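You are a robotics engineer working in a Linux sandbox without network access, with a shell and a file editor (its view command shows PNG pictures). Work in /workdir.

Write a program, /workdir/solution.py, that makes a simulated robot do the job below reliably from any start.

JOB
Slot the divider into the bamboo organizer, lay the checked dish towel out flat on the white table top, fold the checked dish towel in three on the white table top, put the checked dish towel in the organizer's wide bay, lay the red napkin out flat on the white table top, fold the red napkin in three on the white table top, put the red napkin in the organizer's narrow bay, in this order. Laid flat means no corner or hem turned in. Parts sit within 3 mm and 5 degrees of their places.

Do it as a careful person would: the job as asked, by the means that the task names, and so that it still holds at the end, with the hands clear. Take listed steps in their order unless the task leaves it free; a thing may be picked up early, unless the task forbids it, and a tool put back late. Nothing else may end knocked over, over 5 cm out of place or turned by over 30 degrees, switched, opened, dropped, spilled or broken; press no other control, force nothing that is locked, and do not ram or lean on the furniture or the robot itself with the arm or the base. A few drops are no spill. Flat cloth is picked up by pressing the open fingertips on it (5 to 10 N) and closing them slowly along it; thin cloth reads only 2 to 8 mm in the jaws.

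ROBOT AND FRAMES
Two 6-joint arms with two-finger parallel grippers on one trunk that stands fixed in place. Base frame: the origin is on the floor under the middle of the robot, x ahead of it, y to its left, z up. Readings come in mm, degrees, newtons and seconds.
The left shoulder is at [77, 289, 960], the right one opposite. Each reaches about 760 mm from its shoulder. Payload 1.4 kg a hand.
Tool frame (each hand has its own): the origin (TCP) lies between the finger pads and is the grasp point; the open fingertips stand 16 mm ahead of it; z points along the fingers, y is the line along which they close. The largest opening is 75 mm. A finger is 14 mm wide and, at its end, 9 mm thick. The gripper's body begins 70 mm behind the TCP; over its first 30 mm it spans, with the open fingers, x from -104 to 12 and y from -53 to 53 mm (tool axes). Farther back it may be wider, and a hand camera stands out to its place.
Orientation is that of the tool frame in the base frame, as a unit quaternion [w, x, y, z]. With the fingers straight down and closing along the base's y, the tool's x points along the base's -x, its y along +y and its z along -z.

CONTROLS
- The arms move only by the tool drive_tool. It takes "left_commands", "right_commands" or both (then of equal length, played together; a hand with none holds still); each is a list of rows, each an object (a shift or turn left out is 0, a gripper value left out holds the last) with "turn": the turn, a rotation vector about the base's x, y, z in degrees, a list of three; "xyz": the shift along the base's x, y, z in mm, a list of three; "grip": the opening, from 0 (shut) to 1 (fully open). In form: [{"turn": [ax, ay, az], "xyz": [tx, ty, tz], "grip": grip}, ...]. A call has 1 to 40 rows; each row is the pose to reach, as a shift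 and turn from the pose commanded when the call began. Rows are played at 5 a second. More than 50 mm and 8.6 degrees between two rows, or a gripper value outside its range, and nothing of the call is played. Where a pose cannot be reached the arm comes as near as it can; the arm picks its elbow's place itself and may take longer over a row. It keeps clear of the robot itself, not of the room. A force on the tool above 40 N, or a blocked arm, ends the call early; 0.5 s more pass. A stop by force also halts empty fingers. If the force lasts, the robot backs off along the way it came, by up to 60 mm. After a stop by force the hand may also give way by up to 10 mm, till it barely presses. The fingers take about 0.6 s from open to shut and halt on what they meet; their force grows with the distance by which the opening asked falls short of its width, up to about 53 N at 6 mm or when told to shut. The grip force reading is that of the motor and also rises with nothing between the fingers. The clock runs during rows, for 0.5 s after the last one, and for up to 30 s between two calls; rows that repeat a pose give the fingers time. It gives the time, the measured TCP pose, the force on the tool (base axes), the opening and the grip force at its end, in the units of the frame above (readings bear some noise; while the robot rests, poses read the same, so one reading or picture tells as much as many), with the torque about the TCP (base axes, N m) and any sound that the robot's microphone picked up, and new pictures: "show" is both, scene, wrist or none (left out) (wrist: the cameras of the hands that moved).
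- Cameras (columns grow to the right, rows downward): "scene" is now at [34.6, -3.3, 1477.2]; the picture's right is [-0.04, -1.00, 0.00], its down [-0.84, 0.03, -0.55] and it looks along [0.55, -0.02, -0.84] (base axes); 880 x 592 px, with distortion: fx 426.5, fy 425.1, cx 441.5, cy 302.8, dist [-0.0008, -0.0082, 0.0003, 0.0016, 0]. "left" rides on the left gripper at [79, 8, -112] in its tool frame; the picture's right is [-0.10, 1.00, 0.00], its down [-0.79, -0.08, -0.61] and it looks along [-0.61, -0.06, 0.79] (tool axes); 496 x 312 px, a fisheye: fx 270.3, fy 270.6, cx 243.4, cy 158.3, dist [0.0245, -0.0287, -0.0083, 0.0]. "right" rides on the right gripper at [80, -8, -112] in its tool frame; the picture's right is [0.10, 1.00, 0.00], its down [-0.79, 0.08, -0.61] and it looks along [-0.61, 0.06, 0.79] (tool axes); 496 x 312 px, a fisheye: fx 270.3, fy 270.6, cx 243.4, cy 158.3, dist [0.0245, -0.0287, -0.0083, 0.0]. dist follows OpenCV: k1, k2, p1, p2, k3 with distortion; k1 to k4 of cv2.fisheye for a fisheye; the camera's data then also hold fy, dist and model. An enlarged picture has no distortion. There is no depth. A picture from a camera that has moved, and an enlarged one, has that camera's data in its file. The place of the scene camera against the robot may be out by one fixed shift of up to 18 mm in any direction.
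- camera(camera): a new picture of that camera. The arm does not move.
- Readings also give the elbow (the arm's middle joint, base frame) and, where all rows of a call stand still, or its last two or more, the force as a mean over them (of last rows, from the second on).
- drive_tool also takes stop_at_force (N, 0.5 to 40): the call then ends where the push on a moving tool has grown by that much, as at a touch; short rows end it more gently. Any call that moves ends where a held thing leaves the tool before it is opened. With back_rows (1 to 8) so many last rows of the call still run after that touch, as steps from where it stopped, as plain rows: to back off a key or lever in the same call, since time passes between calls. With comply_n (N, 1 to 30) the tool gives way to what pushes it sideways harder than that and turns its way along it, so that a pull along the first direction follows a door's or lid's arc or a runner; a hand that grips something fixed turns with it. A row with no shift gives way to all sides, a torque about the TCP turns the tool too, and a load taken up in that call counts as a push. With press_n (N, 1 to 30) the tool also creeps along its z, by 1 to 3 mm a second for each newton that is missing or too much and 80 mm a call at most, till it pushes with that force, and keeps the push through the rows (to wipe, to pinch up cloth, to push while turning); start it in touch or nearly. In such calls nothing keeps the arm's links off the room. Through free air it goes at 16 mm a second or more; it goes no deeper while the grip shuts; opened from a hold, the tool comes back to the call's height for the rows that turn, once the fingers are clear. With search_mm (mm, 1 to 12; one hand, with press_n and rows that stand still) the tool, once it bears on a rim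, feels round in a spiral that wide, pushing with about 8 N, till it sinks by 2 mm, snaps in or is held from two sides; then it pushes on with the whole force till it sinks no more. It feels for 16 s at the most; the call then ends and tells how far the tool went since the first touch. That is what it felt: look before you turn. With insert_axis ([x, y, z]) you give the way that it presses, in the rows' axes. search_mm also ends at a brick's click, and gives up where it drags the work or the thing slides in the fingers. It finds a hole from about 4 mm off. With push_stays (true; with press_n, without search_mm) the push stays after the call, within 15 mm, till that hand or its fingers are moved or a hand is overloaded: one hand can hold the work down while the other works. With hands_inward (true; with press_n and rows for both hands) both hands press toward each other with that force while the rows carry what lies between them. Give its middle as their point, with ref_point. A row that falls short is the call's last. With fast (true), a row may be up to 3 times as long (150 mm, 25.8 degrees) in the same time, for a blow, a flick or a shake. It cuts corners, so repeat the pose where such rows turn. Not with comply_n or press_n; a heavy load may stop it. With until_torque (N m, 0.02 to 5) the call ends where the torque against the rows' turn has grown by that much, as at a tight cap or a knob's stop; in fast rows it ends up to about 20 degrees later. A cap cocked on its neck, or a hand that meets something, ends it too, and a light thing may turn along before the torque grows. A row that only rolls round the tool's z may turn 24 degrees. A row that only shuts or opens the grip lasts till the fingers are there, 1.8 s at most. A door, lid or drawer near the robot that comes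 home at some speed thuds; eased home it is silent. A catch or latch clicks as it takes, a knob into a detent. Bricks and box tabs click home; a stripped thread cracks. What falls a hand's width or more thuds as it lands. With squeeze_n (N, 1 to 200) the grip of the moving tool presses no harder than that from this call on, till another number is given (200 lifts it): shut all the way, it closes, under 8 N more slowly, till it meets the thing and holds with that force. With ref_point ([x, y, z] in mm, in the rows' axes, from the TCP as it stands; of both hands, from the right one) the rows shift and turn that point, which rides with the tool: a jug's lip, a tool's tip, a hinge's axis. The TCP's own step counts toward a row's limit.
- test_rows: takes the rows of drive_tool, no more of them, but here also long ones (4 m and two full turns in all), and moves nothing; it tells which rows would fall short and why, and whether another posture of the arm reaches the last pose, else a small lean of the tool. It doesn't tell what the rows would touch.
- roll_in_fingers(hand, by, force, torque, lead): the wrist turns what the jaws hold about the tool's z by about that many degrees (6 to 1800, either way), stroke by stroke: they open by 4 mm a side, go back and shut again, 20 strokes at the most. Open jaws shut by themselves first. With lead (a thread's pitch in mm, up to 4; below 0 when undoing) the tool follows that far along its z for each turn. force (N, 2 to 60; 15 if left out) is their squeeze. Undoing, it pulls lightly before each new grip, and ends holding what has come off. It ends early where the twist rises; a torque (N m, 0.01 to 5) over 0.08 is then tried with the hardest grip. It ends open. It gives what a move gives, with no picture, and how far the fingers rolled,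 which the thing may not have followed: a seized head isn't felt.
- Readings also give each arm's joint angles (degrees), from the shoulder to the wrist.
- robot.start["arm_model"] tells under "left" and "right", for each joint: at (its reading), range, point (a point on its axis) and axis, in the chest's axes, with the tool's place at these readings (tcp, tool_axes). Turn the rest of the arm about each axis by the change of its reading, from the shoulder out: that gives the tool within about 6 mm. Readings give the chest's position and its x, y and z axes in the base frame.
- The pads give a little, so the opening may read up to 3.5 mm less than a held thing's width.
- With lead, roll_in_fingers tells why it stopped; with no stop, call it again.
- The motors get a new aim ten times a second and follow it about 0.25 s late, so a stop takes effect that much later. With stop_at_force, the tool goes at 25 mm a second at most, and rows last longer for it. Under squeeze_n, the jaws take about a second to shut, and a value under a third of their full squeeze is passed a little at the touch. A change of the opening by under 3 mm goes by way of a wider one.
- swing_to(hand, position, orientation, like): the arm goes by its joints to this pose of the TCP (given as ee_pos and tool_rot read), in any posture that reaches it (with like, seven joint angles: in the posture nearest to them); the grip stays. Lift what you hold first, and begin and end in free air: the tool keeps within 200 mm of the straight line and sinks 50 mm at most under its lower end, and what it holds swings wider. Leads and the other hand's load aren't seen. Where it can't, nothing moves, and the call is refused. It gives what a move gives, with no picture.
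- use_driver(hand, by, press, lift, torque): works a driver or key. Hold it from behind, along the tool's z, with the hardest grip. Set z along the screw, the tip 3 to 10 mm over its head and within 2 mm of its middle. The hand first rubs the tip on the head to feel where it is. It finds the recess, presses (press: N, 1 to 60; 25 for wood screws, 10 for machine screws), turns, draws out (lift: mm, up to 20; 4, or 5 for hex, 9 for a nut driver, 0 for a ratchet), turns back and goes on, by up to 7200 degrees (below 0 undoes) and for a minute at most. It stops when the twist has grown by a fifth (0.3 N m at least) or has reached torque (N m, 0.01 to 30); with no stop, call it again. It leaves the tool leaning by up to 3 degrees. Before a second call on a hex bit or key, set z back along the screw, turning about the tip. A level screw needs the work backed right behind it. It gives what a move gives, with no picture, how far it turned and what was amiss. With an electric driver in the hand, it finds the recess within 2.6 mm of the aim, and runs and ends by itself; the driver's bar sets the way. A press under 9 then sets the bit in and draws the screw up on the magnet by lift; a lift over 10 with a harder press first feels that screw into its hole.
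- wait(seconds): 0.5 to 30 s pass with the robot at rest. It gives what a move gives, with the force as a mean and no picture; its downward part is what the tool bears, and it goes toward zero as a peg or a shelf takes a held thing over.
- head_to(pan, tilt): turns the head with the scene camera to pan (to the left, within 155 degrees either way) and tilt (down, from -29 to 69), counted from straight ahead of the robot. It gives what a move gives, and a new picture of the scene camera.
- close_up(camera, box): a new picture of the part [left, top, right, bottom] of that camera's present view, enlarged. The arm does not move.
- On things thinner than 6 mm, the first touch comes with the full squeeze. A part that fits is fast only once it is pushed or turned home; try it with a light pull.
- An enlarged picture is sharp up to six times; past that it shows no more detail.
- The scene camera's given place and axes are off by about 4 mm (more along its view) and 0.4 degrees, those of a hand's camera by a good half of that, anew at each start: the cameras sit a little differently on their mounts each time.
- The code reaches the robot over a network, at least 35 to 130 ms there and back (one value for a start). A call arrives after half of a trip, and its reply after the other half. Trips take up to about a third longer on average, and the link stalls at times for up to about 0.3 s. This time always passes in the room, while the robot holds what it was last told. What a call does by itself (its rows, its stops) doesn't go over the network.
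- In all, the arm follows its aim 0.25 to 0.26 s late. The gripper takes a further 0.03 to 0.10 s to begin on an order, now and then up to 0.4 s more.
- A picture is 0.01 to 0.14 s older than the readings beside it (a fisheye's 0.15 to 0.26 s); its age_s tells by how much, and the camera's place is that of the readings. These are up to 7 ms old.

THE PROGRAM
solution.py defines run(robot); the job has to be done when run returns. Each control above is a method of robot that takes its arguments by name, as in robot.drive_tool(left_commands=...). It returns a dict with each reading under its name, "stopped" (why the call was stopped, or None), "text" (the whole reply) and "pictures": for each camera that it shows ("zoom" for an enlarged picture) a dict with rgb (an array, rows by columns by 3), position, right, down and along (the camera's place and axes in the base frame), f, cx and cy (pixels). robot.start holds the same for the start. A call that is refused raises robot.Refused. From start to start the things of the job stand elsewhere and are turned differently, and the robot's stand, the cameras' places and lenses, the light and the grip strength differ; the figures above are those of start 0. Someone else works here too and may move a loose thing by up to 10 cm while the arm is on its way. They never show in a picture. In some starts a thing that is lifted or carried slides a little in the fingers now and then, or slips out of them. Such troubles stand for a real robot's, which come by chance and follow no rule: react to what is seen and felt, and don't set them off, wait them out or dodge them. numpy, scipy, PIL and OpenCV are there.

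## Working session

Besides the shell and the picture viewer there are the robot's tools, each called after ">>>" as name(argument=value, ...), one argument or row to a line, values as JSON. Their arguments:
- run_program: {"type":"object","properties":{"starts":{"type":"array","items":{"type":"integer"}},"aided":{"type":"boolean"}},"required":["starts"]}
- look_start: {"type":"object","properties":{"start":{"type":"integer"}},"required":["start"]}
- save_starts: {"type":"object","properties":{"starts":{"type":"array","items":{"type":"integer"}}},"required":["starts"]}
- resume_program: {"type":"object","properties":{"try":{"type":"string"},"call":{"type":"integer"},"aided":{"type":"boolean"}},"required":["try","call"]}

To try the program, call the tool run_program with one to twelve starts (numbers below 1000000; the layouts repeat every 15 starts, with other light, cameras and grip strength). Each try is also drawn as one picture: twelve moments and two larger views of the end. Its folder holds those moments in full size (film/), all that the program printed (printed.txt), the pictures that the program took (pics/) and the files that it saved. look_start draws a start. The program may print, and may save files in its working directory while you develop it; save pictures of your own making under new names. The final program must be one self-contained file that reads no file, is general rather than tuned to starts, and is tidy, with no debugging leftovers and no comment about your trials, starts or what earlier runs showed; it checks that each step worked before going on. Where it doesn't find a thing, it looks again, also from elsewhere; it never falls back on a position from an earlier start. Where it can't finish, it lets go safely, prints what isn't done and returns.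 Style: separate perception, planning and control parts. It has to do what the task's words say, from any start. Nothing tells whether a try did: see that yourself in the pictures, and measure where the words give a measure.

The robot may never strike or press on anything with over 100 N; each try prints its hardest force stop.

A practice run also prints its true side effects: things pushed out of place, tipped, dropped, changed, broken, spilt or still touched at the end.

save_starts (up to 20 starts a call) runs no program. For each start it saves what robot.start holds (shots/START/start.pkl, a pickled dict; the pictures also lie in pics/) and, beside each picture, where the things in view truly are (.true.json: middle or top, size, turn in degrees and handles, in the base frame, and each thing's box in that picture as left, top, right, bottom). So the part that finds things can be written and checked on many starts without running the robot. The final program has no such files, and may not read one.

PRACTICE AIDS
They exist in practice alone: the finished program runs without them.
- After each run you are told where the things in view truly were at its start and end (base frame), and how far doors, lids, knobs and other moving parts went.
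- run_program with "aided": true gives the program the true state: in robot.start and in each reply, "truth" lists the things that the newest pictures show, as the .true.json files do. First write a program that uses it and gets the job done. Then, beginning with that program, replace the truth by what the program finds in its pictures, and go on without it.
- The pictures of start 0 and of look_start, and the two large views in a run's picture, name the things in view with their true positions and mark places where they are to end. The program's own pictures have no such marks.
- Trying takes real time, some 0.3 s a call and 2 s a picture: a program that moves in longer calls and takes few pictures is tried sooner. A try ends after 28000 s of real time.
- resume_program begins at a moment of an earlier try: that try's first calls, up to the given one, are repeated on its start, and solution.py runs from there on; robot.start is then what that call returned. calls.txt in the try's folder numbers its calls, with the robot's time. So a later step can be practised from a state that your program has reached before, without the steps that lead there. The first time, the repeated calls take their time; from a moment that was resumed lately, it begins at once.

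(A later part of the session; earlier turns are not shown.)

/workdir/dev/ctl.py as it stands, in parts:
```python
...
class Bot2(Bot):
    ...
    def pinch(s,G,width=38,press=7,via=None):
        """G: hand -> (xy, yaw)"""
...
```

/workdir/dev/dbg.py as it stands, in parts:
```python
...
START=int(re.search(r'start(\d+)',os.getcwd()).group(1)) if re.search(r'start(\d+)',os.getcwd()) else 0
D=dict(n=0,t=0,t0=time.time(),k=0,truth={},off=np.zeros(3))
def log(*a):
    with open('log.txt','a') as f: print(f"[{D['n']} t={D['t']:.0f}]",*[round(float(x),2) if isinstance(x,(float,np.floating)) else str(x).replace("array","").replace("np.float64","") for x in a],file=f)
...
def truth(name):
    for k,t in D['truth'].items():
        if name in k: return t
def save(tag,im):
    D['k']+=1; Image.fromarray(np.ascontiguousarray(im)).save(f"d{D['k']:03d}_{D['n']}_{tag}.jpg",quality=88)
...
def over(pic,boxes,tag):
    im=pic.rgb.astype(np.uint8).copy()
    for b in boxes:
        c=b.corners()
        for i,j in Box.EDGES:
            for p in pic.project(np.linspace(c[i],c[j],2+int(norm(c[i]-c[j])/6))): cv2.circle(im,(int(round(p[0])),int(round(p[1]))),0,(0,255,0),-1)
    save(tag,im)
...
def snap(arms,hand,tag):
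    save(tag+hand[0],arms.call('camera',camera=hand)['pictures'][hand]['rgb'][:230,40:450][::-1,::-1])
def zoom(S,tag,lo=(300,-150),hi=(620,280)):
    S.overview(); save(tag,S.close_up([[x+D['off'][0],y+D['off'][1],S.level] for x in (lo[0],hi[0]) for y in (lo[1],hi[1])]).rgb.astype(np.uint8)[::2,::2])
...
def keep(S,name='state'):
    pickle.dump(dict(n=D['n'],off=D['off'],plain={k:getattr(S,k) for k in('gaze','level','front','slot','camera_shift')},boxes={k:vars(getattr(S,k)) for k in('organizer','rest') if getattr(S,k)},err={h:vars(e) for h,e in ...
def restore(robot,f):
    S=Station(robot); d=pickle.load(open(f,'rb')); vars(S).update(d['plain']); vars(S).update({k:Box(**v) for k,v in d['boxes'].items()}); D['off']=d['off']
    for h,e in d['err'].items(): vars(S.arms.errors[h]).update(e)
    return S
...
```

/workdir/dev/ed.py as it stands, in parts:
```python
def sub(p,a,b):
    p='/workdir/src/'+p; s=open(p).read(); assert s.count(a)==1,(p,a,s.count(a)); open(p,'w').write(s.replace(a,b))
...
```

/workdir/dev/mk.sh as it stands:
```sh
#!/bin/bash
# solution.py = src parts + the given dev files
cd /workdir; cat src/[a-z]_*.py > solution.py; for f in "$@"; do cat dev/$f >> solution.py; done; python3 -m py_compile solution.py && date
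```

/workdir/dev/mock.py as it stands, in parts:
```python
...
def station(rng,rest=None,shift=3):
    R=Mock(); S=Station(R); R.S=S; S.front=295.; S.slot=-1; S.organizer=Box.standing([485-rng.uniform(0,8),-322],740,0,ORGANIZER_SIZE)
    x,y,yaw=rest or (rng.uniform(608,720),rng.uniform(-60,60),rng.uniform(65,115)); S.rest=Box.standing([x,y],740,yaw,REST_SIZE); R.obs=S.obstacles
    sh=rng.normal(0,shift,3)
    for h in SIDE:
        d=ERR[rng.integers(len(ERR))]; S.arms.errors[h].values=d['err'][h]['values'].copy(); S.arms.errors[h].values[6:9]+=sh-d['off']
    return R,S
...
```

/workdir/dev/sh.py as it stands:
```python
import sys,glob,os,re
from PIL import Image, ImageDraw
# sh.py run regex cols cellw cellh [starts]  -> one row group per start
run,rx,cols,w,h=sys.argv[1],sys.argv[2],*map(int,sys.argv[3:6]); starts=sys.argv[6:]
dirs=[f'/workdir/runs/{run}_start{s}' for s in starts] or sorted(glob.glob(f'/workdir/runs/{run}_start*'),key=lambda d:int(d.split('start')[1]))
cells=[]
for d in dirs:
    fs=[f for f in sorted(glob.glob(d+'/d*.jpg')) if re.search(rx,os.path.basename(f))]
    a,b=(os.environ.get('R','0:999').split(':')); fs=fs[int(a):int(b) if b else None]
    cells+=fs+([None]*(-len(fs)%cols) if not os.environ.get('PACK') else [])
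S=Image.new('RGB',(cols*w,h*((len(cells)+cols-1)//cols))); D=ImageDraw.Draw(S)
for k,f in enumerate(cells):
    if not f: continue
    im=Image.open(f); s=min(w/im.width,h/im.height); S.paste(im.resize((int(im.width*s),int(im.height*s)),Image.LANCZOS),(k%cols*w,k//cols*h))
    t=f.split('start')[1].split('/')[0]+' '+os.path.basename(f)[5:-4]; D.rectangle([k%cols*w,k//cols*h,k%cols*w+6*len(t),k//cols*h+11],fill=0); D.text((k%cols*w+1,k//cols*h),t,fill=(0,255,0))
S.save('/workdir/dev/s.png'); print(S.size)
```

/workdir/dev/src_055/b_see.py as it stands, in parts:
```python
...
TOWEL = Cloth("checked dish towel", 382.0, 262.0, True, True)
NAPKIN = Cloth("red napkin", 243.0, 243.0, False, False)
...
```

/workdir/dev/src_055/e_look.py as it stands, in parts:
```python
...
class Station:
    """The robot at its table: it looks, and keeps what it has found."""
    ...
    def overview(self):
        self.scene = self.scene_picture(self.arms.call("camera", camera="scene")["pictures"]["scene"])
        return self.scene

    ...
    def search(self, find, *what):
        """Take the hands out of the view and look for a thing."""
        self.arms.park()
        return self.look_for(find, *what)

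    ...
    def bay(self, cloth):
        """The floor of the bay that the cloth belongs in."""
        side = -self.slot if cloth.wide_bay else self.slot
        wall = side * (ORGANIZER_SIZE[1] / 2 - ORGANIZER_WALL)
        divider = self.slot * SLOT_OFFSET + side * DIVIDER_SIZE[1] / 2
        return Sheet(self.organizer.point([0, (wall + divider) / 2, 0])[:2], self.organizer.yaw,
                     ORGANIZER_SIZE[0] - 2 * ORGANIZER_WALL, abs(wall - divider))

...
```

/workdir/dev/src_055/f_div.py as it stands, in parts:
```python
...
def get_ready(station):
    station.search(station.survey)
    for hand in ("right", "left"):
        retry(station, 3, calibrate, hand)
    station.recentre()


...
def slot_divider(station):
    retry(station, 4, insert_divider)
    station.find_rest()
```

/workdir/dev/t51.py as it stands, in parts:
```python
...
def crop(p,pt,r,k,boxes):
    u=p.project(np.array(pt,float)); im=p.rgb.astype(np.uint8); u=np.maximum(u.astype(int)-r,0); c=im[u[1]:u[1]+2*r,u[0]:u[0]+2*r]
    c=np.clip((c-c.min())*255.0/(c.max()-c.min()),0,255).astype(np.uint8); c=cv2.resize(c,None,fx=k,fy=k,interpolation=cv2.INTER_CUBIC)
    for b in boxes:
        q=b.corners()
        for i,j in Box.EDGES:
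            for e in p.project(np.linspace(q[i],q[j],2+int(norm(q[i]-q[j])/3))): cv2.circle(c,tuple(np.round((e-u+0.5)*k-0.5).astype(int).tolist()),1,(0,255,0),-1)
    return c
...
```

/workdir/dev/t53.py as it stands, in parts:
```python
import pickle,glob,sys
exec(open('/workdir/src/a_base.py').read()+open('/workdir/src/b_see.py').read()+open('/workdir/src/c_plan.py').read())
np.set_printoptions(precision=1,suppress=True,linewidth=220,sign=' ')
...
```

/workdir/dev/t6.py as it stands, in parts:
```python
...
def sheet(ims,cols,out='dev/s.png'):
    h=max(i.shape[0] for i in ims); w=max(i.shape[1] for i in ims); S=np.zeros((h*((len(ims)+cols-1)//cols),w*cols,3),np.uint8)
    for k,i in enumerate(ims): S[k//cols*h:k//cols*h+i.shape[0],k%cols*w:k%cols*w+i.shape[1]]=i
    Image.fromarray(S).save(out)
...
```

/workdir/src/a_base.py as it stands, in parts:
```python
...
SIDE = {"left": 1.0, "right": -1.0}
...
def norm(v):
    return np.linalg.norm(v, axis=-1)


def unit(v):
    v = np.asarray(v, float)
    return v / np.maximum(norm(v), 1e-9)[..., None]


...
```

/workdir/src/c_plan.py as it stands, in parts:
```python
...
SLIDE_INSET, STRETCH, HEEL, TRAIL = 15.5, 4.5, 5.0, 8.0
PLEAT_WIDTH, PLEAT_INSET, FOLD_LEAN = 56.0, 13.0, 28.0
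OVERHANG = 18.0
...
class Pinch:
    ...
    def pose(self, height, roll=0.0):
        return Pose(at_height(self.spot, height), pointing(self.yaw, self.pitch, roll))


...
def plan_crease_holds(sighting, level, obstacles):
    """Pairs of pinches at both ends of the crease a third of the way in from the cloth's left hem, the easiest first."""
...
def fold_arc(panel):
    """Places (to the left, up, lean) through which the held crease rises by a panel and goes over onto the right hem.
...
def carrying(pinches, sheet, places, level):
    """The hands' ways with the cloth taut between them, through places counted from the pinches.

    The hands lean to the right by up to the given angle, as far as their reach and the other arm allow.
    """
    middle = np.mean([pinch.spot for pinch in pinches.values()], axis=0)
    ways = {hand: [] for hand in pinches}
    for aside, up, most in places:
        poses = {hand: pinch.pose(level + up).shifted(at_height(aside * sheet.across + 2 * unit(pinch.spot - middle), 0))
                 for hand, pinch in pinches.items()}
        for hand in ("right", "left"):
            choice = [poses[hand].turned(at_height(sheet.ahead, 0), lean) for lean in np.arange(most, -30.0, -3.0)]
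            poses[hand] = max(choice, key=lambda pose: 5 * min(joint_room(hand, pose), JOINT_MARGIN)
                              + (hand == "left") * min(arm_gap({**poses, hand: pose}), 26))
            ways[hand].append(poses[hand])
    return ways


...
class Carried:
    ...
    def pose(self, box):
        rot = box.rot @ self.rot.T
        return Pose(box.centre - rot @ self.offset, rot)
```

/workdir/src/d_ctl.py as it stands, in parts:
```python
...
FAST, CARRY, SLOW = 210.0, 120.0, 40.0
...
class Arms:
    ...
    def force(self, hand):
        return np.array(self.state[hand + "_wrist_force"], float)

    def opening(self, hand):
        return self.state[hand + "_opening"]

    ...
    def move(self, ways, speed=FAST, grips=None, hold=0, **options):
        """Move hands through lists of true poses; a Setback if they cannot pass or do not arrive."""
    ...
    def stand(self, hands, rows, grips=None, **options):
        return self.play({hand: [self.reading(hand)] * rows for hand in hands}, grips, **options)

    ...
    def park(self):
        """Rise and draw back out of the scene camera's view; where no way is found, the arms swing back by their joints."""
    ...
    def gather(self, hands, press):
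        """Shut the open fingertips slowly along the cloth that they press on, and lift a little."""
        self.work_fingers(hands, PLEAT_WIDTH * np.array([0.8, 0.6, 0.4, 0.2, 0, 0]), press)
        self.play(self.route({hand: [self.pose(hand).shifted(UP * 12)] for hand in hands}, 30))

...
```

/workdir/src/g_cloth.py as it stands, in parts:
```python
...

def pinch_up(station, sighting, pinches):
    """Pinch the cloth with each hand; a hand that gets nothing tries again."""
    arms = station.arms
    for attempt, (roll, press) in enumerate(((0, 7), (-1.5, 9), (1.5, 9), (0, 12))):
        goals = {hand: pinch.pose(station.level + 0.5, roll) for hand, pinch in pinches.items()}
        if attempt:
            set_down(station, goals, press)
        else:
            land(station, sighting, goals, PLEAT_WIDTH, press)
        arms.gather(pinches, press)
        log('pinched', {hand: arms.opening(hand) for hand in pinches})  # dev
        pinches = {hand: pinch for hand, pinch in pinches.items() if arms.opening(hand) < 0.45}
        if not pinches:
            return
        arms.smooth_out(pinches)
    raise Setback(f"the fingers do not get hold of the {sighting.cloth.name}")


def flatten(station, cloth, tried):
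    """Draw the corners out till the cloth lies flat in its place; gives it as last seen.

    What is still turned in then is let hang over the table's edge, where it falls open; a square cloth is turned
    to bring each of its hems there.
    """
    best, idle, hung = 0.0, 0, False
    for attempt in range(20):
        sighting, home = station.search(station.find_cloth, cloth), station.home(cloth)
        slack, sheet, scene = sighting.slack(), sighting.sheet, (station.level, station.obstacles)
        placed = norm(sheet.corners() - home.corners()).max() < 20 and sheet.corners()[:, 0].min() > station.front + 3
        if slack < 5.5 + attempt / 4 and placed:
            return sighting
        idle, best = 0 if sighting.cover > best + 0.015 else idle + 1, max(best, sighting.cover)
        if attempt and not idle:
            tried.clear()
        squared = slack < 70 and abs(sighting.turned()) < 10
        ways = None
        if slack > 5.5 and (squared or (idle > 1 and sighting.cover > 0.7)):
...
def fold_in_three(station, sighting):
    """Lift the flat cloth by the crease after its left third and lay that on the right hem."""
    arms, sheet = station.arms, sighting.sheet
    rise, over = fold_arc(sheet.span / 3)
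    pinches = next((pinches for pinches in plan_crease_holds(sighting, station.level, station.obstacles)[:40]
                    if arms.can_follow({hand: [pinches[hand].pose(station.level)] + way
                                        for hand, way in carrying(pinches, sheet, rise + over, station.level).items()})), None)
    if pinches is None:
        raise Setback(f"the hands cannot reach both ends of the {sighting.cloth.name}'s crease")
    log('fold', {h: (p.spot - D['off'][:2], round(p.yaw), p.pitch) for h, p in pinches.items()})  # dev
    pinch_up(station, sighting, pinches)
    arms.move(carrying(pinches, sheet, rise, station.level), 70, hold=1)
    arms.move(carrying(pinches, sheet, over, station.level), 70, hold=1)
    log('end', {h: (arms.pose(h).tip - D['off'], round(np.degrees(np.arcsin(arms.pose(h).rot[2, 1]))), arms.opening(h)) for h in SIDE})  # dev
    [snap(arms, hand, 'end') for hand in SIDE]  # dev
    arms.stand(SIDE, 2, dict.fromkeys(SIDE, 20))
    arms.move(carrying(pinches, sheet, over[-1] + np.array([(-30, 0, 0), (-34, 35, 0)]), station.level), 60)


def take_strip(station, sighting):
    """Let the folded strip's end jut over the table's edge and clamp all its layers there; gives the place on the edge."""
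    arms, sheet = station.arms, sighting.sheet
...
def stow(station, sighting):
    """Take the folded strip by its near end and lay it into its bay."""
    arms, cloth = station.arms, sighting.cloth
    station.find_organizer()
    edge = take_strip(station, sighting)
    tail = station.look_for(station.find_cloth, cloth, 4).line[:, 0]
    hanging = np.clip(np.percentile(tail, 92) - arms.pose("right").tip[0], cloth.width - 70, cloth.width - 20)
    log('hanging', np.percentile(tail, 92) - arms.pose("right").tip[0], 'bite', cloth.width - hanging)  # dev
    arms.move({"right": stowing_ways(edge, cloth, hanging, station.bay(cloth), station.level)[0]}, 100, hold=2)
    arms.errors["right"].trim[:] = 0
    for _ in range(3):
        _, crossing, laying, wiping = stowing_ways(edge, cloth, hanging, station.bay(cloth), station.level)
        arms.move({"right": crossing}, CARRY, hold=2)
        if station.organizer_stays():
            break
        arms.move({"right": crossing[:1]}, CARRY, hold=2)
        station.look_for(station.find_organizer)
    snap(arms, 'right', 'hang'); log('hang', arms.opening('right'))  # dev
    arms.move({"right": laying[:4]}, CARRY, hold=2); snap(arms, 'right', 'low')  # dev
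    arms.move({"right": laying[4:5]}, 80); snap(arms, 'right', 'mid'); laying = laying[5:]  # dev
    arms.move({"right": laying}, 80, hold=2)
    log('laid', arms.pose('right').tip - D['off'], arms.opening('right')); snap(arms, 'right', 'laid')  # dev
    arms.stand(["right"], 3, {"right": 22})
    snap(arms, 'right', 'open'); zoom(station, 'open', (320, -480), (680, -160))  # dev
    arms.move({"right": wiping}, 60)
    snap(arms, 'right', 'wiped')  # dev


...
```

View /workdir/dev/s.png

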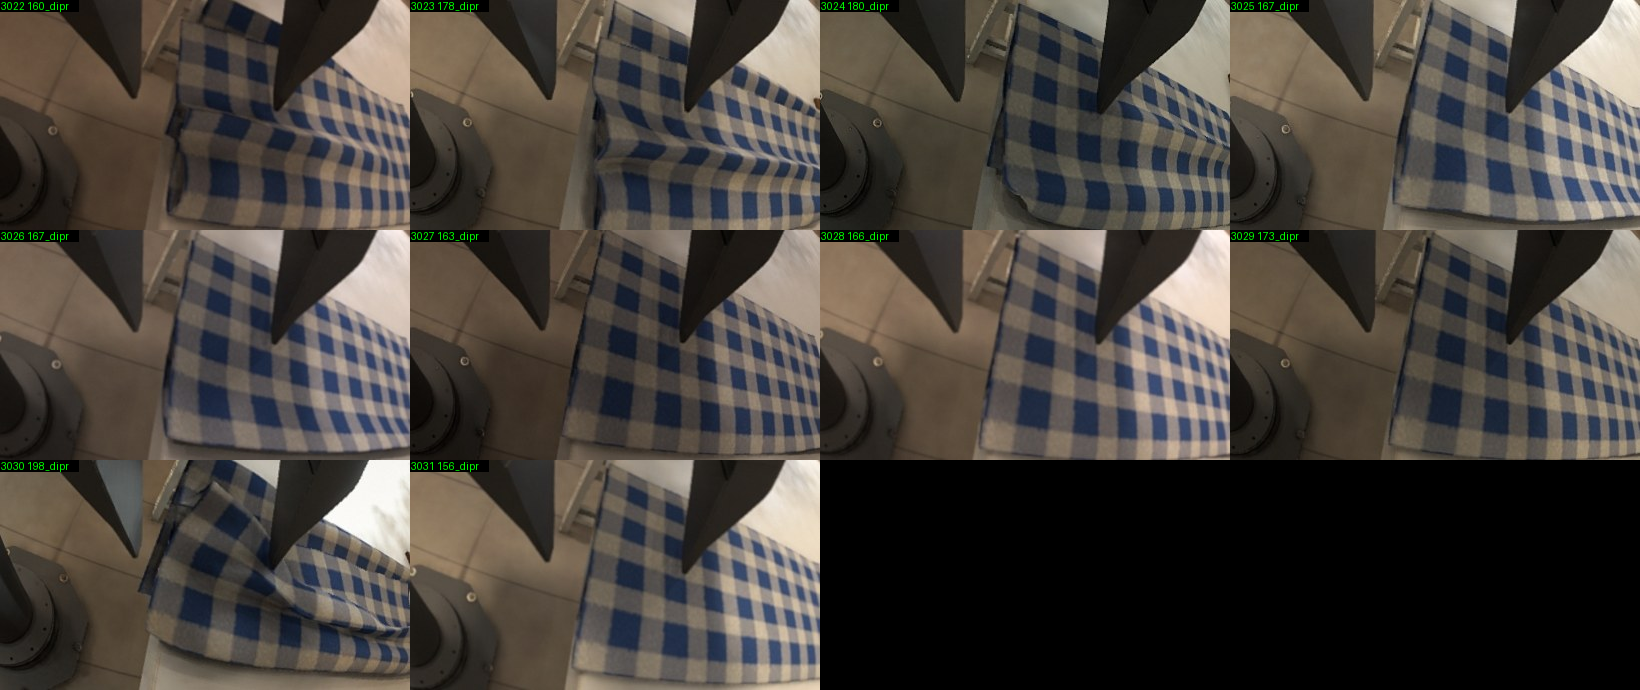

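```bash
cd /workdir; sed -n '/^\[1[12][0-9] /,/^\[166 /p' runs/059_start3030/log.txt | sed 's/  */ /g' | cut -c1-210 | head -60; echo; grep -n -B6 -A6 'force on' runs/059_start3030/log.txt | sed 's/  */ /g' | cut -c1-210; echo; grep -h ' ! ' runs/059_start*/log.txt | sed 's/^[^!]*! //; s/[0-9.]\+/N/g' | cut -c1-130 | sort | uniq -c | sort -rn | head -20
```

```text
[113 t=144] match left [-2. -1.] 0.8 z 0.92 off [0.5 1.3]
[114 t=144] match right [-4. 1.] 0.95 z -4.09 off [ 3.9 -0.6]
[119 t=152] look che cover 0.98 c [438.9 61.5] [261.3 377.1] yaw 0.27 slack 15.4 fold 247.75 | true
[119 t=152] edge hang True
[119 t=152] slide {'left': (([513.7, 229.5]), ([518.1, 227.1])), 'right': (([ 515. , -103.8]), ([ 517.8, -108.1]))}
[124 t=161] match left [-1. 2.] 0.97 z 1.59 off [ 0.5 -1.4]
[125 t=161] match right [-4. 1.] 0.95 z -3.66 off [ 4.1 -1.7]
[134 t=177] look che cover 1.02 c [433. 62.6] [266.7 382.2] yaw -0.99 slack 5.39 fold 252.85 | true
[134 t=177] slide {'left': (([ 320.3, -117.9]), ([ 316.7, -125.3])), 'right': (([ 554.5, -113. ]), ([ 558.9, -119.4]))}
[135 t=182] ! right hand out of reach, approached as far as the arm can: row 15 (row 15: the arm would meet the other arm; short by 10.0 mm and 1.0 degrees)
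[136 t=182] ! right hand out of reach, approached as far as the arm can: row 1 (row 1: the arm would meet the other arm; short by 22.0 mm and 2.0 degrees)
[137 t=184] ! right hand out of reach, approached as far as the arm can: row 1 (row 1: the arm would meet the other arm; short by 9.0 mm and 1.0 degrees)
[138 t=184] ! right hand out of reach, approached as far as the arm can: row 1 (row 1: the arm would meet the other arm; short by 22.0 mm and 3.0 degrees)
[139 t=185] ! right hand out of reach, approached as far as the arm can: row 1 (row 1: the arm would meet the other arm; short by 11.0 mm and 1.0 degrees)
[140 t=186] ! right hand out of reach, approached as far as the arm can: row 1 (row 1: the arm would meet the other arm; short by 9.0 mm and 1.0 degrees)
[144 t=190] match left [0. 2.] 0.96 z -4.63 off [ 0.5 -0.8]
[145 t=190] match right [-5. 2.] 0.94 z -4.17 off [ 5.9 -1.4]
[152 t=199] ! left hand out of reach, approached as far as the arm can: row 2 (row 2: the arm would meet the other arm; short by 7.0 mm and 0.0 degrees)
[153 t=200] ! left hand out of reach, approached as far as the arm can: row 1 (row 1: the arm would meet the other arm; short by 15.0 mm and 0.0 degrees)
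[154 t=202] ! left hand out of reach, approached as far as the arm can: row 3 (row 3: the arm would meet the other arm; short by 15.0 mm and 1.0 degrees)
[155 t=202] ! left hand out of reach, approached as far as the arm can: row 1 (row 1: the arm would meet the other arm; short by 33.0 mm and 2.0 degrees)
[155 t=202] SETBACK drive_tool was refused: row 1 steps farther than a row can; nothing moved
[155 t=202] swing back left
[156 t=203] ! left hand out of reach, approached as far as the arm can: row 1 (row 1: the arm would meet the other arm; short by 12.0 mm and 0.0 degrees)
[157 t=204] ! left hand out of reach, approached as far as the arm can: row 1 (row 1: the arm would meet the other arm; short by 27.0 mm and 0.0 degrees)
[158 t=205] ! left hand out of reach, approached as far as the arm can: row 1 (row 1: the arm would meet the other arm; short by 42.0 mm and 0.0 degrees)
[158 t=205] SETBACK drive_tool was refused: row 1 steps farther than a row can; nothing moved
[159 t=207] swing back right
[160 t=208] ! right hand out of reach, approached as far as the arm can: row 3 (row 3: the arm can't take that pose from this posture; short by 8.0 mm and 0.0 degrees)
[161 t=209] ! right hand out of reach, approached as far as the arm can: row 1 (row 1: the arm can't take that pose from this posture; short by 20.0 mm and 0.0 degrees)
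[162 t=210] ! right hand out of reach, approached as far as the arm can: row 1 (row 1: the arm can't take that pose from this posture; short by 33.0 mm and 0.0 degrees)
[163 t=210] ! right hand out of reach, approached as far as the arm can: row 1 (row 1: the arm can't take that pose from this posture; short by 46.0 mm and 0.0 degrees)
[163 t=210] SETBACK drive_tool was refused: row 1 steps farther than a row can; nothing moved
[166 t=212] look che cover 1.02 c [433. 59.7] [266.9 383.3] yaw -0.26 slack 4.97 fold 253.96 | true

295-[933 t=1432] slide {'left': (([370.8, 58.8]), ([330.3, -20.6]))}
296-[938 t=1441] match left [2. 3.] 0.97 z -1.63 off [-2. -2.8]
297-[943 t=1449] look red cover 0.38 c [412. 61.6] [168.2 91.8] yaw 21.77 slack inf fold 78.82 | true
298-[943 t=1449] slide {'left': (([513.8, 72.8]), ([553.1, -16.3])), 'right': (([307.9, 54.8]), ([327.3, 209.2]))}
299-[948 t=1460] match left [-3. -2.] 0.97 z -1.26 off [3.8 0.8]
300-[949 t=1460] match right [-6. 7.] 0.98 z -6.67 off [ 6.1 -6.6]
301:[954 t=1468] ! stopped in row 10 (right hand): the force on the tool passed its limit at 40 N (the readings are from after the stop); the commanded pose is now the measured one [ 0. -0.7 1.5] [327.6 157.2 7
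302:[954 t=1468] SETBACK stopped in row 10 (right hand): the force on the tool passed its limit at 40 N (the readings are from after the stop); the commanded pose is now the measured one
303-[958 t=1478] look red cover 0.37 c [459.5 65.6] [149.9 90.7] yaw -15.03 slack inf fold 97.07 | true
304-[959 t=1478] organizer [ 484.8 -322. ] 0.0 896.07
305-[961 t=1478] look red cover 0.38 c [465.8 65.8] [161. 90.9] yaw -13.29 slack inf fold 86.03 | true
306-[961 t=1478] slide {'left': (([566.4, 84.6]), ([549.1, 209.1])), 'right': (([357.2, 71.3]), ([330.6, -13.2]))}
307-[966 t=1487] match left [-4. -2.] 0.98 z -0.62 off [5.3 1.5]
308-[967 t=1487] match right [-5. 4.] 0.98 z -6.1 off [ 5.2 -3.5]

      7 right hand out of reach, approached as far as the arm can: row N (row N: the arm would meet the other arm; short by N mm and N deg
      7 left hand out of reach, approached as far as the arm can: row N (row N: the arm would meet the other arm; short by N mm and N degr
      6 stopped in row N (right hand): the held thing left the tool; the commanded pose is now the measured one
      4 right hand out of reach, approached as far as the arm can: row N (row N: the arm can't take that pose from this posture; short by 
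      1 stopped in row N (right hand): the force on the tool passed its limit at N N (the readings are from after the stop); the commanded
```

```bash
cd /workdir; cat > dev/fl.py <<'E'
import sys,glob,os,re
from PIL import Image, ImageDraw
# fl.py run c|r [starts]: hand views at the end of each fold and the look after it
run,kind=sys.argv[1:3]; dirs=[f'/workdir/runs/{run}_start{s}' for s in sys.argv[3:]] or sorted(glob.glob(f'/workdir/runs/{run}_start*'),key=lambda d:int(d.split('start')[1]))
rows=[]
for d in dirs:
    fs=sorted(glob.glob(d+'/d*.jpg'))
    for i,f in enumerate(fs):
        if f.endswith('endl.jpg'):
            look=next((g for g in fs[i:] if 'look' in g),None)
            if look and look.endswith(f'look{kind}.jpg'): rows.append((d.split('start')[1],f,fs[i+1],look))
C=int(os.environ.get('C',5)); w,h=330,190; S=Image.new('RGB',(C*w,2*h*-(-len(rows)//C))); D=ImageDraw.Draw(S)
for k,(s,l,r,look) in enumerate(rows):
    x,y=k%C*w,k//C*2*h
    S.paste(Image.open(l).crop((90,0,320,230)).resize((160,h)),(x,y)); S.paste(Image.open(r).crop((90,0,320,230)).resize((160,h)),(x,y+h))
    im=Image.open(look); z=min(168/im.width,2*h/im.height); S.paste(im.resize((int(im.width*z),int(im.height*z)),Image.LANCZOS),(x+160,y)); D.text((x+162,y+2*h-12),s,fill=(0,255,0))
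S.save('/workdir/dev/s.png')
E
python3 dev/fl.py 059 c
```

```text
(no output)
```

View /workdir/dev/s.png

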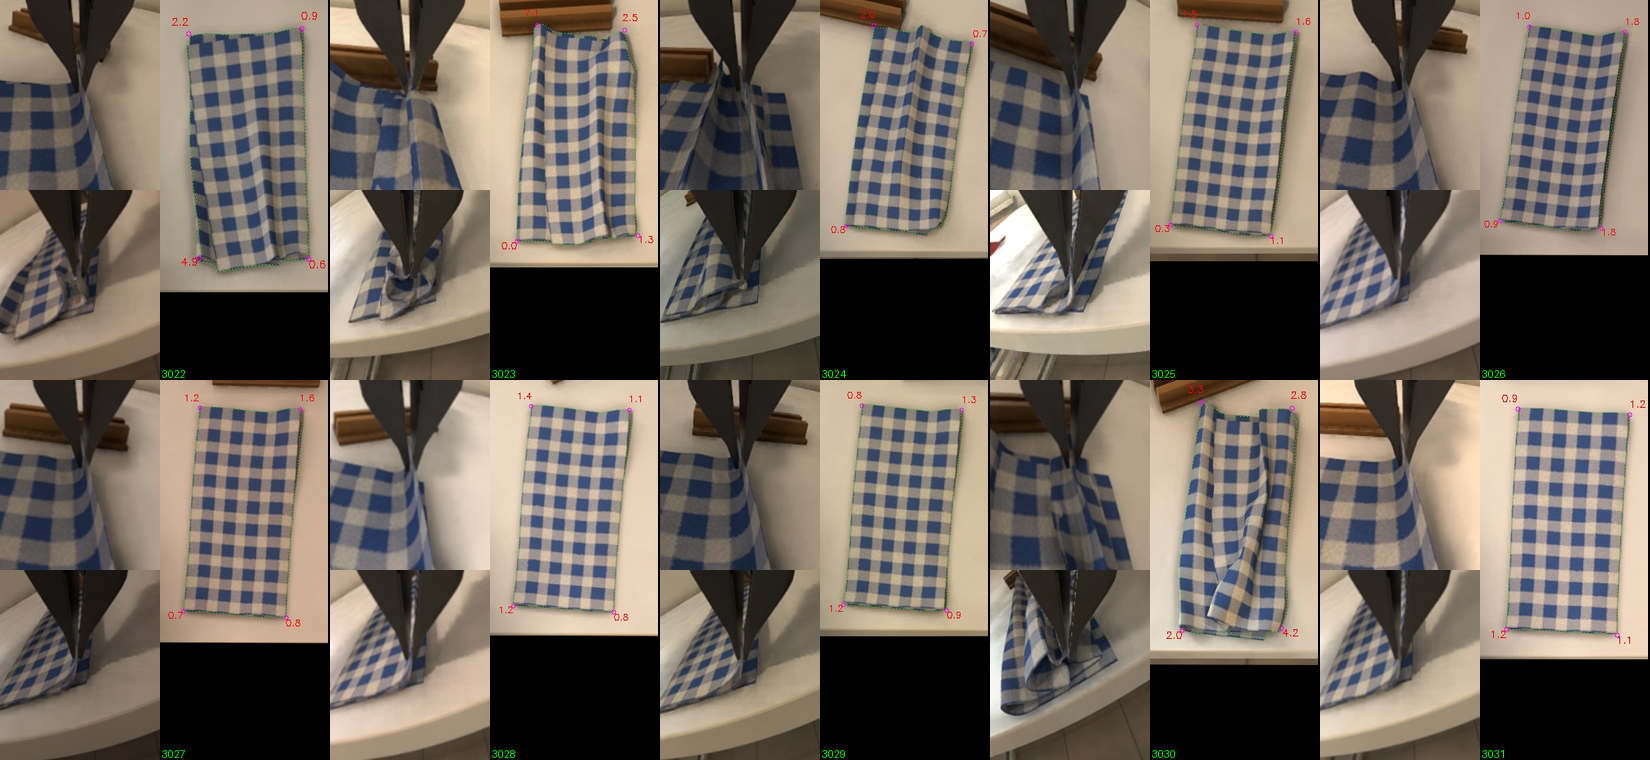

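```bash
cd /workdir; grep -h 'keep flatc' runs/059_start*/log.txt | head -12; cat > dev/y15.py <<'E'
def corners(S,cloth,sheet,tag,hands=True):
    S.overview(); t=truth(cloth.name); A=S.arms
    loc=lambda p:[int(round(v)) for v in ((p[:2]-sheet.centre)@sheet.ahead,(p[:2]-sheet.centre)@sheet.across-sheet.span/6,p[2]-S.level)]
    c=[loc(np.array(q)+D['off']) for q in t['corners']] if t else []
    log('  ',tag,*([loc(A.pose(h).tip) for h in SIDE] if hands else []),'|',*c,[A.opening(h) for h in SIDE])
def staged(S,s):
    A=S.arms; sheet=s.sheet; rise,over=fold_arc(sheet.span/3); P=plan_crease_holds(s,S.level,S.obstacles)[0]
    log('fold', {h: (p.spot - D['off'][:2], round(p.yaw), p.pitch) for h, p in P.items()})
    def shots(tag):
        corners(S,s.cloth,sheet,tag); snap(A,'left',tag); snap(A,'right',tag); zoom(S,tag,(260,-150),(640,290))
    pinch_up(S,s,P); shots('P')
    for i,a in enumerate(rise+over):
        A.move(carrying(P,sheet,[a],S.level),70,hold=1)
        if i in (1,3,4,5): shots(f'a{i}')
    A.stand(SIDE,2,dict.fromkeys(SIDE,20)); A.move(carrying(P,sheet,over[-1]+np.array([(-30,0,0),(-34,35,0)]),S.level),60)
    S.search(S.find_cloth,s.cloth,6); corners(S,s.cloth,sheet,'R',False)
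@guarded
def run(robot):
    S=restore(robot,f'/workdir/runs/059_start{START}/flatc.pkl'); staged(S,S.search(S.find_cloth,TOWEL))
E
dev/mk.sh dbg.py y15.py
```

```text
[131 t=180] keep flatc
[142 t=190] keep flatc
[148 t=208] keep flatc
[135 t=190] keep flatc
[135 t=185] keep flatc
[131 t=179] keep flatc
[134 t=176] keep flatc
[138 t=180] keep flatc
[166 t=212] keep flatc
[124 t=171] keep flatc
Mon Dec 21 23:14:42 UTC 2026
```

>>> resume_program(
  try="059_start3023",
  call=143,
  aided=true,
)

```text
start 3023: the program ran to its end; ended at 245 s after 53 calls; force stops 0; side effects: none; picture: runs/060_start3023/film.png
truly, at the start (base frame, mm): bamboo divider middle [615.0, 18.0, 772.0], turned -88.0 degrees; checked dish towel middle [470.0, 49.0, 759.0]; white table top top [635.0, -22.0, 740.0], turned 90.0 degrees; organizer's wide bay top [485.0, -261.0, 744.0], turned 0.0 degrees; red napkin middle [466.0, 353.0, 762.0]; organizer's narrow bay top [485.0, -407.0, 744.0], turned 0.0 degrees; bamboo organizer middle [485.0, -322.0, 762.0], turned 0.0 degrees; slotted rest middle [615.0, 18.0, 751.0], turned -88.0 degrees
truly, at the end (base frame, mm): bamboo divider middle [483.0, -345.0, 771.0], turned -180.0 degrees; checked dish towel middle [441.0, 13.0, 743.0]; white table top top [635.0, -22.0, 740.0], turned 90.0 degrees; organizer's wide bay top [484.0, -261.0, 744.0], turned 0.0 degrees; red napkin middle [466.0, 353.0, 762.0]; organizer's narrow bay top [484.0, -407.0, 744.0], turned 0.0 degrees; bamboo organizer middle [484.0, -322.0, 762.0], turned 0.0 degrees
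```

>>> resume_program(
  try="059_start3024",
  call=149,
  aided=true,
)

```text
start 3024: the program ran to its end; ended at 253 s after 39 calls; force stops 0; side effects: check towel is still touched; picture: runs/061_start3024/film.png
truly, at the start (base frame, mm): bamboo divider middle [628.0, 69.0, 772.0], turned -102.0 degrees; checked dish towel middle [470.0, 50.0, 759.0]; white table top top [635.0, -22.0, 740.0], turned 90.0 degrees; organizer's wide bay top [485.0, -260.0, 744.0], turned 0.0 degrees; red napkin middle [466.0, 354.0, 762.0]; organizer's narrow bay top [485.0, -406.0, 744.0], turned 0.0 degrees; bamboo organizer middle [485.0, -322.0, 762.0], turned 0.0 degrees; slotted rest middle [628.0, 69.0, 751.0], turned -102.0 degrees
truly, at the end (base frame, mm): bamboo divider middle [482.0, -344.0, 790.0], turned -180.0 degrees; checked dish towel middle [444.0, 65.0, 756.0]; white table top top [635.0, -22.0, 740.0], turned 90.0 degrees; red napkin middle [466.0, 354.0, 762.0]; organizer's narrow bay top [482.0, -406.0, 744.0], turned 0.0 degrees; slotted rest middle [616.0, 69.0, 751.0], turned -102.0 degrees; bamboo organizer middle [482.0, -322.0, 762.0], turned 0.0 degrees
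EXC
```

```bash
cd /workdir; cut -c1-220 runs/060_start3023/log.txt; cut -c1-220 runs/061_start3024/log.txt | tail -22; python3 dev/sh.py 060 '_(P|a[0-9])[lr]?\.jpg' 3 480 270
```

```text
[3 t=199] look che cover 1.02 c [432.5  62.1] [266.2 383.3] yaw 2.27 slack 5.43 fold 253.94 | true [[294, 247, 741], [310, -138, 741], [576, -125, 741], [562, 252, 745]] 747.0
[3 t=199] fold {'left': (([551. , 130.7]), -13, (14.0)), 'right': (([313. , 121.3]), 17, (14.0))}
[8 t=208] match left [0. 0.] 0.98 z 0.41 off [ 0.1 -0.8]
[9 t=208] match right [7. 0.] 0.9 z -5.71 off [-8.6 -2.7]
[14 t=222] pinched {'left': 3.4, 'right': 2.7}
[15 t=222]    P [120, 1, 6] [-115, 0, 7] | [-129, 109, 1] [-130, -233, 1] [135, -233, 1] [139, 91, 4] [3.4, 2.7]
[20 t=223]    ! left hand out of reach, approached as far as the arm can: row 3 (row 3: the arm would meet the other arm; short by 5.0 mm and 1.0 degrees)
[21 t=224]    ! left hand out of reach, approached as far as the arm can: row 1 (row 1: the arm would meet the other arm; short by 8.0 mm and 2.0 degrees)
[22 t=226]    ! right hand out of reach, approached as far as the arm can: row 6 (row 6: the arm would meet the other arm; short by 10.0 mm and 1.0 degrees)
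[24 t=227]    a1 [121, 12, 124] [-116, 11, 123] | [-126, 20, 66] [-135, -147, 1] [131, -155, 1] [133, 20, 30] [3.0, 2.7]
[31 t=231]    a3 [120, -85, 105] [-117, -87, 110] | [-132, -32, 13] [-136, -149, 1] [131, -154, 1] [132, -40, 10] [3.3, 2.7]
[37 t=234]    a4 [123, -127, 63] [-116, -127, 63] | [-132, -44, 1] [-133, -159, 1] [133, -168, 1] [136, -53, 4] [3.3, 2.7]
[43 t=236]    a5 [123, -145, 14] [-117, -141, 14] | [-133, -45, 1] [-131, -159, 1] [134, -157, 1] [134, -45, 3] [3.3, 2.7]
[52 t=244] look che cover 0.35 c [439.8  11.2] [267.6 133.2] yaw -1.9 slack inf fold 7.37 | true [[307, 79, 741], [308, -52, 741], [572, -43, 741], [576, 73, 744]] 771.0
[53 t=244]    R | [-125, -42, 1] [-129, -173, 1] [135, -174, 1] [144, -59, 4] [20.3, 19.7]
[53 t=244] end real 313.37
[9 t=224] match right [-4. -2.] 0.94 z -7.06 off [ 2.4 -0.1]
[14 t=241] pinched {'left': 3.1, 'right': 2.2}
[15 t=241]    P [85, 0, 6] [-124, 4, 5] | [-159, 77, 1] [-33, -200, 1] [164, -185, 1] [108, 61, 4] [3.1, 2.2]
[22 t=246]    a1 [83, 10, 85] [-131, 10, 88] | [-51, -176, 1] [159, -154, 3] [85, 45, 8] [-175, 31, 18] [2.6, 2.2]
[29 t=250]    a3 [80, -58, 72] [-130, -60, 76] | [-180, -31, 14] [-51, -176, 1] [156, -154, 17] [78, -8, 3] [2.6, 2.2]
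[35 t=252]    a4 [82, -89, 45] [-128, -82, 45] | [-178, -30, 2] [-51, -176, 1] [156, -154, 18] [133, -43, 8] [2.6, 2.2]
[39 t=252] SETBACK the arms cannot pass along their ways
[39 t=252] Traceback (most recent call last):
  File "solution.py", line 2037, in run
    try: f(robot)
         ~^^^^^^^
  File "solution.py", line 2072, in run
    S=restore(robot,f'/workdir/runs/059_start{START}/flatc.pkl'); staged(S,S.search(S.find_cloth,TOWEL))
                                                                  ~~~~~~^^^^^^^^^^^^^^^^^^^^^^^^^^^^^^^^
  File "solution.py", line 2066, in staged
    A.move(carrying(P,sheet,[a],S.level),70,hold=1)
    ~~~~~~^^^^^^^^^^^^^^^^^^^^^^^^^^^^^^^^^^^^^^^^^
  File "solution.py", line 1277, in move
    raise Setback("the arms cannot pass along their ways")
<run_path>.Setback: the arms cannot pass along their ways

[39 t=252] end real 214.48
(1440, 1350)
```

View /workdir/dev/s.png

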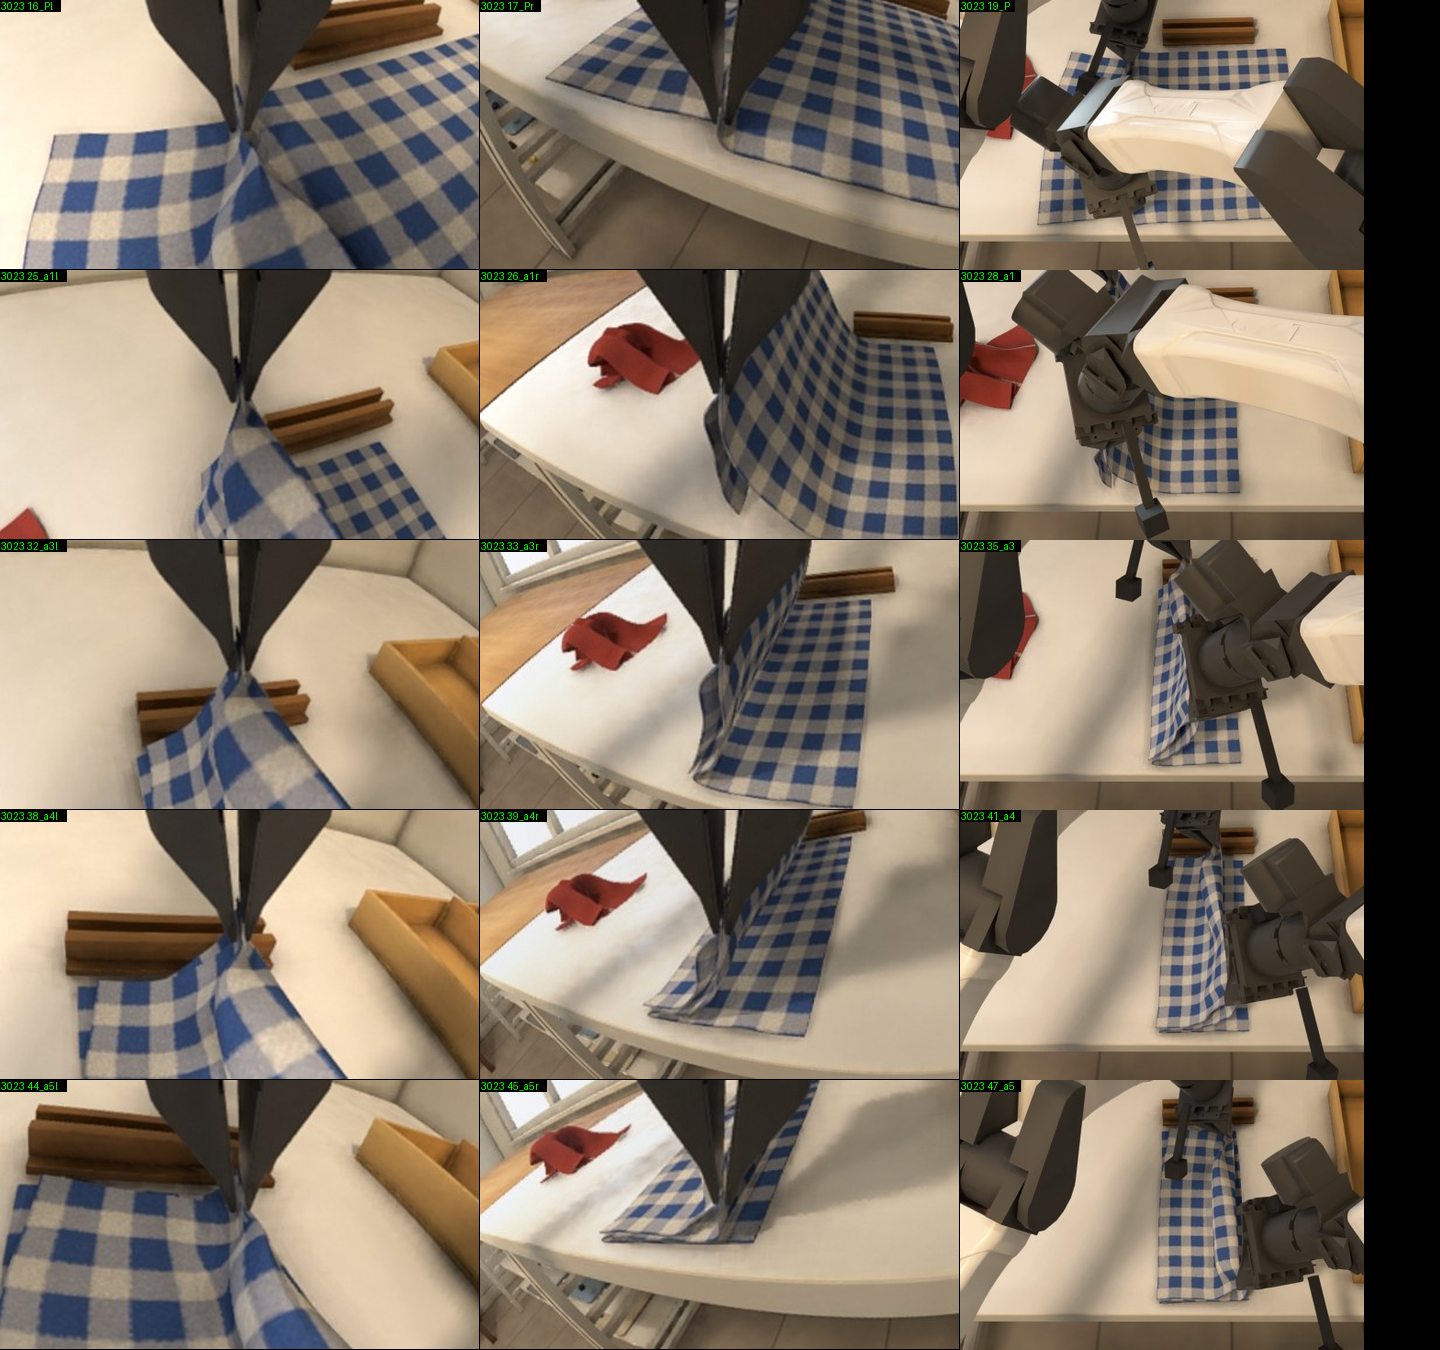

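```bash
cd /workdir; cp -r src dev/src_059; cat >> dev/dbg.py <<'E'
def corners(S,cloth,sheet,tag):
    if not D['truth']: return
    S.overview(); t=truth(cloth.name); A=S.arms
    loc=lambda p:[int(round(v)) for v in ((p[:2]-sheet.centre)@sheet.ahead,(p[:2]-sheet.centre)@sheet.across-sheet.span/6,p[2]-S.level)]
    c=[loc(np.array(q)+D['off']) for q in t['corners']]
    if tag=='F': D['order']=[min(range(4),key=lambda i:norm(np.array(c[i][:2])-q)) for q in ((-130,100),(130,100),(-130,-200),(130,-200))]
    log('C',cloth.name[0],tag,json.dumps(dict(c=[c[i] for i in D['order']],tips=[loc(A.pose(h).tip) for h in SIDE],open=[A.opening(h) for h in SIDE],top=t['top_z']-740,
        tq=[A.state[h+'_ft_torque'] for h in SIDE],f=[list(A.force(h)) for h in SIDE],roll=[round(float(np.degrees(np.arcsin(A.pose(h).rot[2,1]))),1) for h in SIDE])))
import json
E
python3 - <<'E'
exec(open('dev/ed.py').read())
sub('g_cloth.py',"""        arms.gather(pinches, press)
""","""        corners(station, sighting.cloth, sighting.sheet, 'L')  # dev
        arms.gather(pinches, press)
        corners(station, sighting.cloth, sighting.sheet, 'P'); [snap(arms, hand, 'P') for hand in SIDE]  # dev
""")
sub('g_cloth.py',"""    pinch_up(station, sighting, pinches)
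    arms.move(carrying(pinches, sheet, rise, station.level), 70, hold=1)
""","""    corners(station, sighting.cloth, sheet, 'F')  # dev
    pinch_up(station, sighting, pinches)
    arms.move(carrying(pinches, sheet, rise, station.level), 70, hold=1)
    corners(station, sighting.cloth, sheet, 'U'); [snap(arms, hand, 'U') for hand in SIDE]  # dev
""")
sub('g_cloth.py',"""    [snap(arms, hand, 'end') for hand in SIDE]  # dev
""","""    corners(station, sighting.cloth, sheet, 'E'); [snap(arms, hand, 'end') for hand in SIDE]  # dev
""")
sub('g_cloth.py',"""station.level), 60)


def take_strip""","""station.level), 60)
    arms.park(); corners(station, sighting.cloth, sheet, 'R')  # dev


def take_strip""")
sub('g_cloth.py',"sheet.corners()[:, 0].min() > station.front + 3","sheet.corners()[:, 0].min() > station.front - 3")
sub('g_cloth.py',"""    arms.move({"right": laying[:4]}, CARRY, hold=2); snap(arms, 'right', 'low')  # dev
    arms.move({"right": laying[4:5]}, 80); snap(arms, 'right', 'mid'); laying = laying[5:]  # dev
""","""    arms.move({"right": laying[:4]}, CARRY, hold=2); snap(arms, 'right', 'low'); laying = laying[4:]  # dev
""")
sub('c_plan.py',"aside * sheet.across + 2 * unit(pinch.spot - middle)","aside * sheet.across + TAUT * unit(pinch.spot - middle)")
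sub('c_plan.py',"PLEAT_WIDTH, PLEAT_INSET, FOLD_LEAN = 56.0, 13.0, 28.0","PLEAT_WIDTH, PLEAT_INSET, FOLD_LEAN, TAUT = 56.0, 13.0, 28.0, 2.0")
E
cat > dev/y16.py <<'E'
@guarded
def run(robot):
    global TAUT
    TAUT=(2.0,6.0)[START//15%2]; log('TAUT',TAUT)
    S=Station(robot); get_ready(S); slot_divider(S); done=Counter()
    for cloth in (TOWEL,NAPKIN):
        s=flatten(S,cloth,Counter()); keep(S,'flat'+cloth.name[0]); fold_in_three(S,s); s=S.search(S.find_cloth,cloth,6); keep(S,'fold'+cloth.name[0])
        stow(S,s); s=S.search(S.find_cloth,cloth,9); zoom(S,'done',(320,-480),(680,-160)); corners(S,cloth,S.bay(cloth),'B')
    print('Done')
E
for d in runs/059_start* runs/055_start*; do s=${d##*start}; echo -n "$((s%15)):$(grep -m1 'divider fit' $d/log.txt | sed 's/.*meas \[ *\([0-9]*\)[.0-9]* *\(-\?[0-9]*\).*/\1,\2/')  "; done; echo; dev/mk.sh dbg.py y16.py
```

```text
7:699,-11  8:616,18  9:630,71  10:618,13  11:719,-61  12:655,-8  13:694,0  14:674,-46  0:633,25  1:674,43  12:655,-8  13:692,3  14:672,-46  0:632,25  1:678,41  2:673,8  3:656,0  4:624,5  5:651,34  6:608,20  
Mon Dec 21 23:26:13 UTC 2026
```

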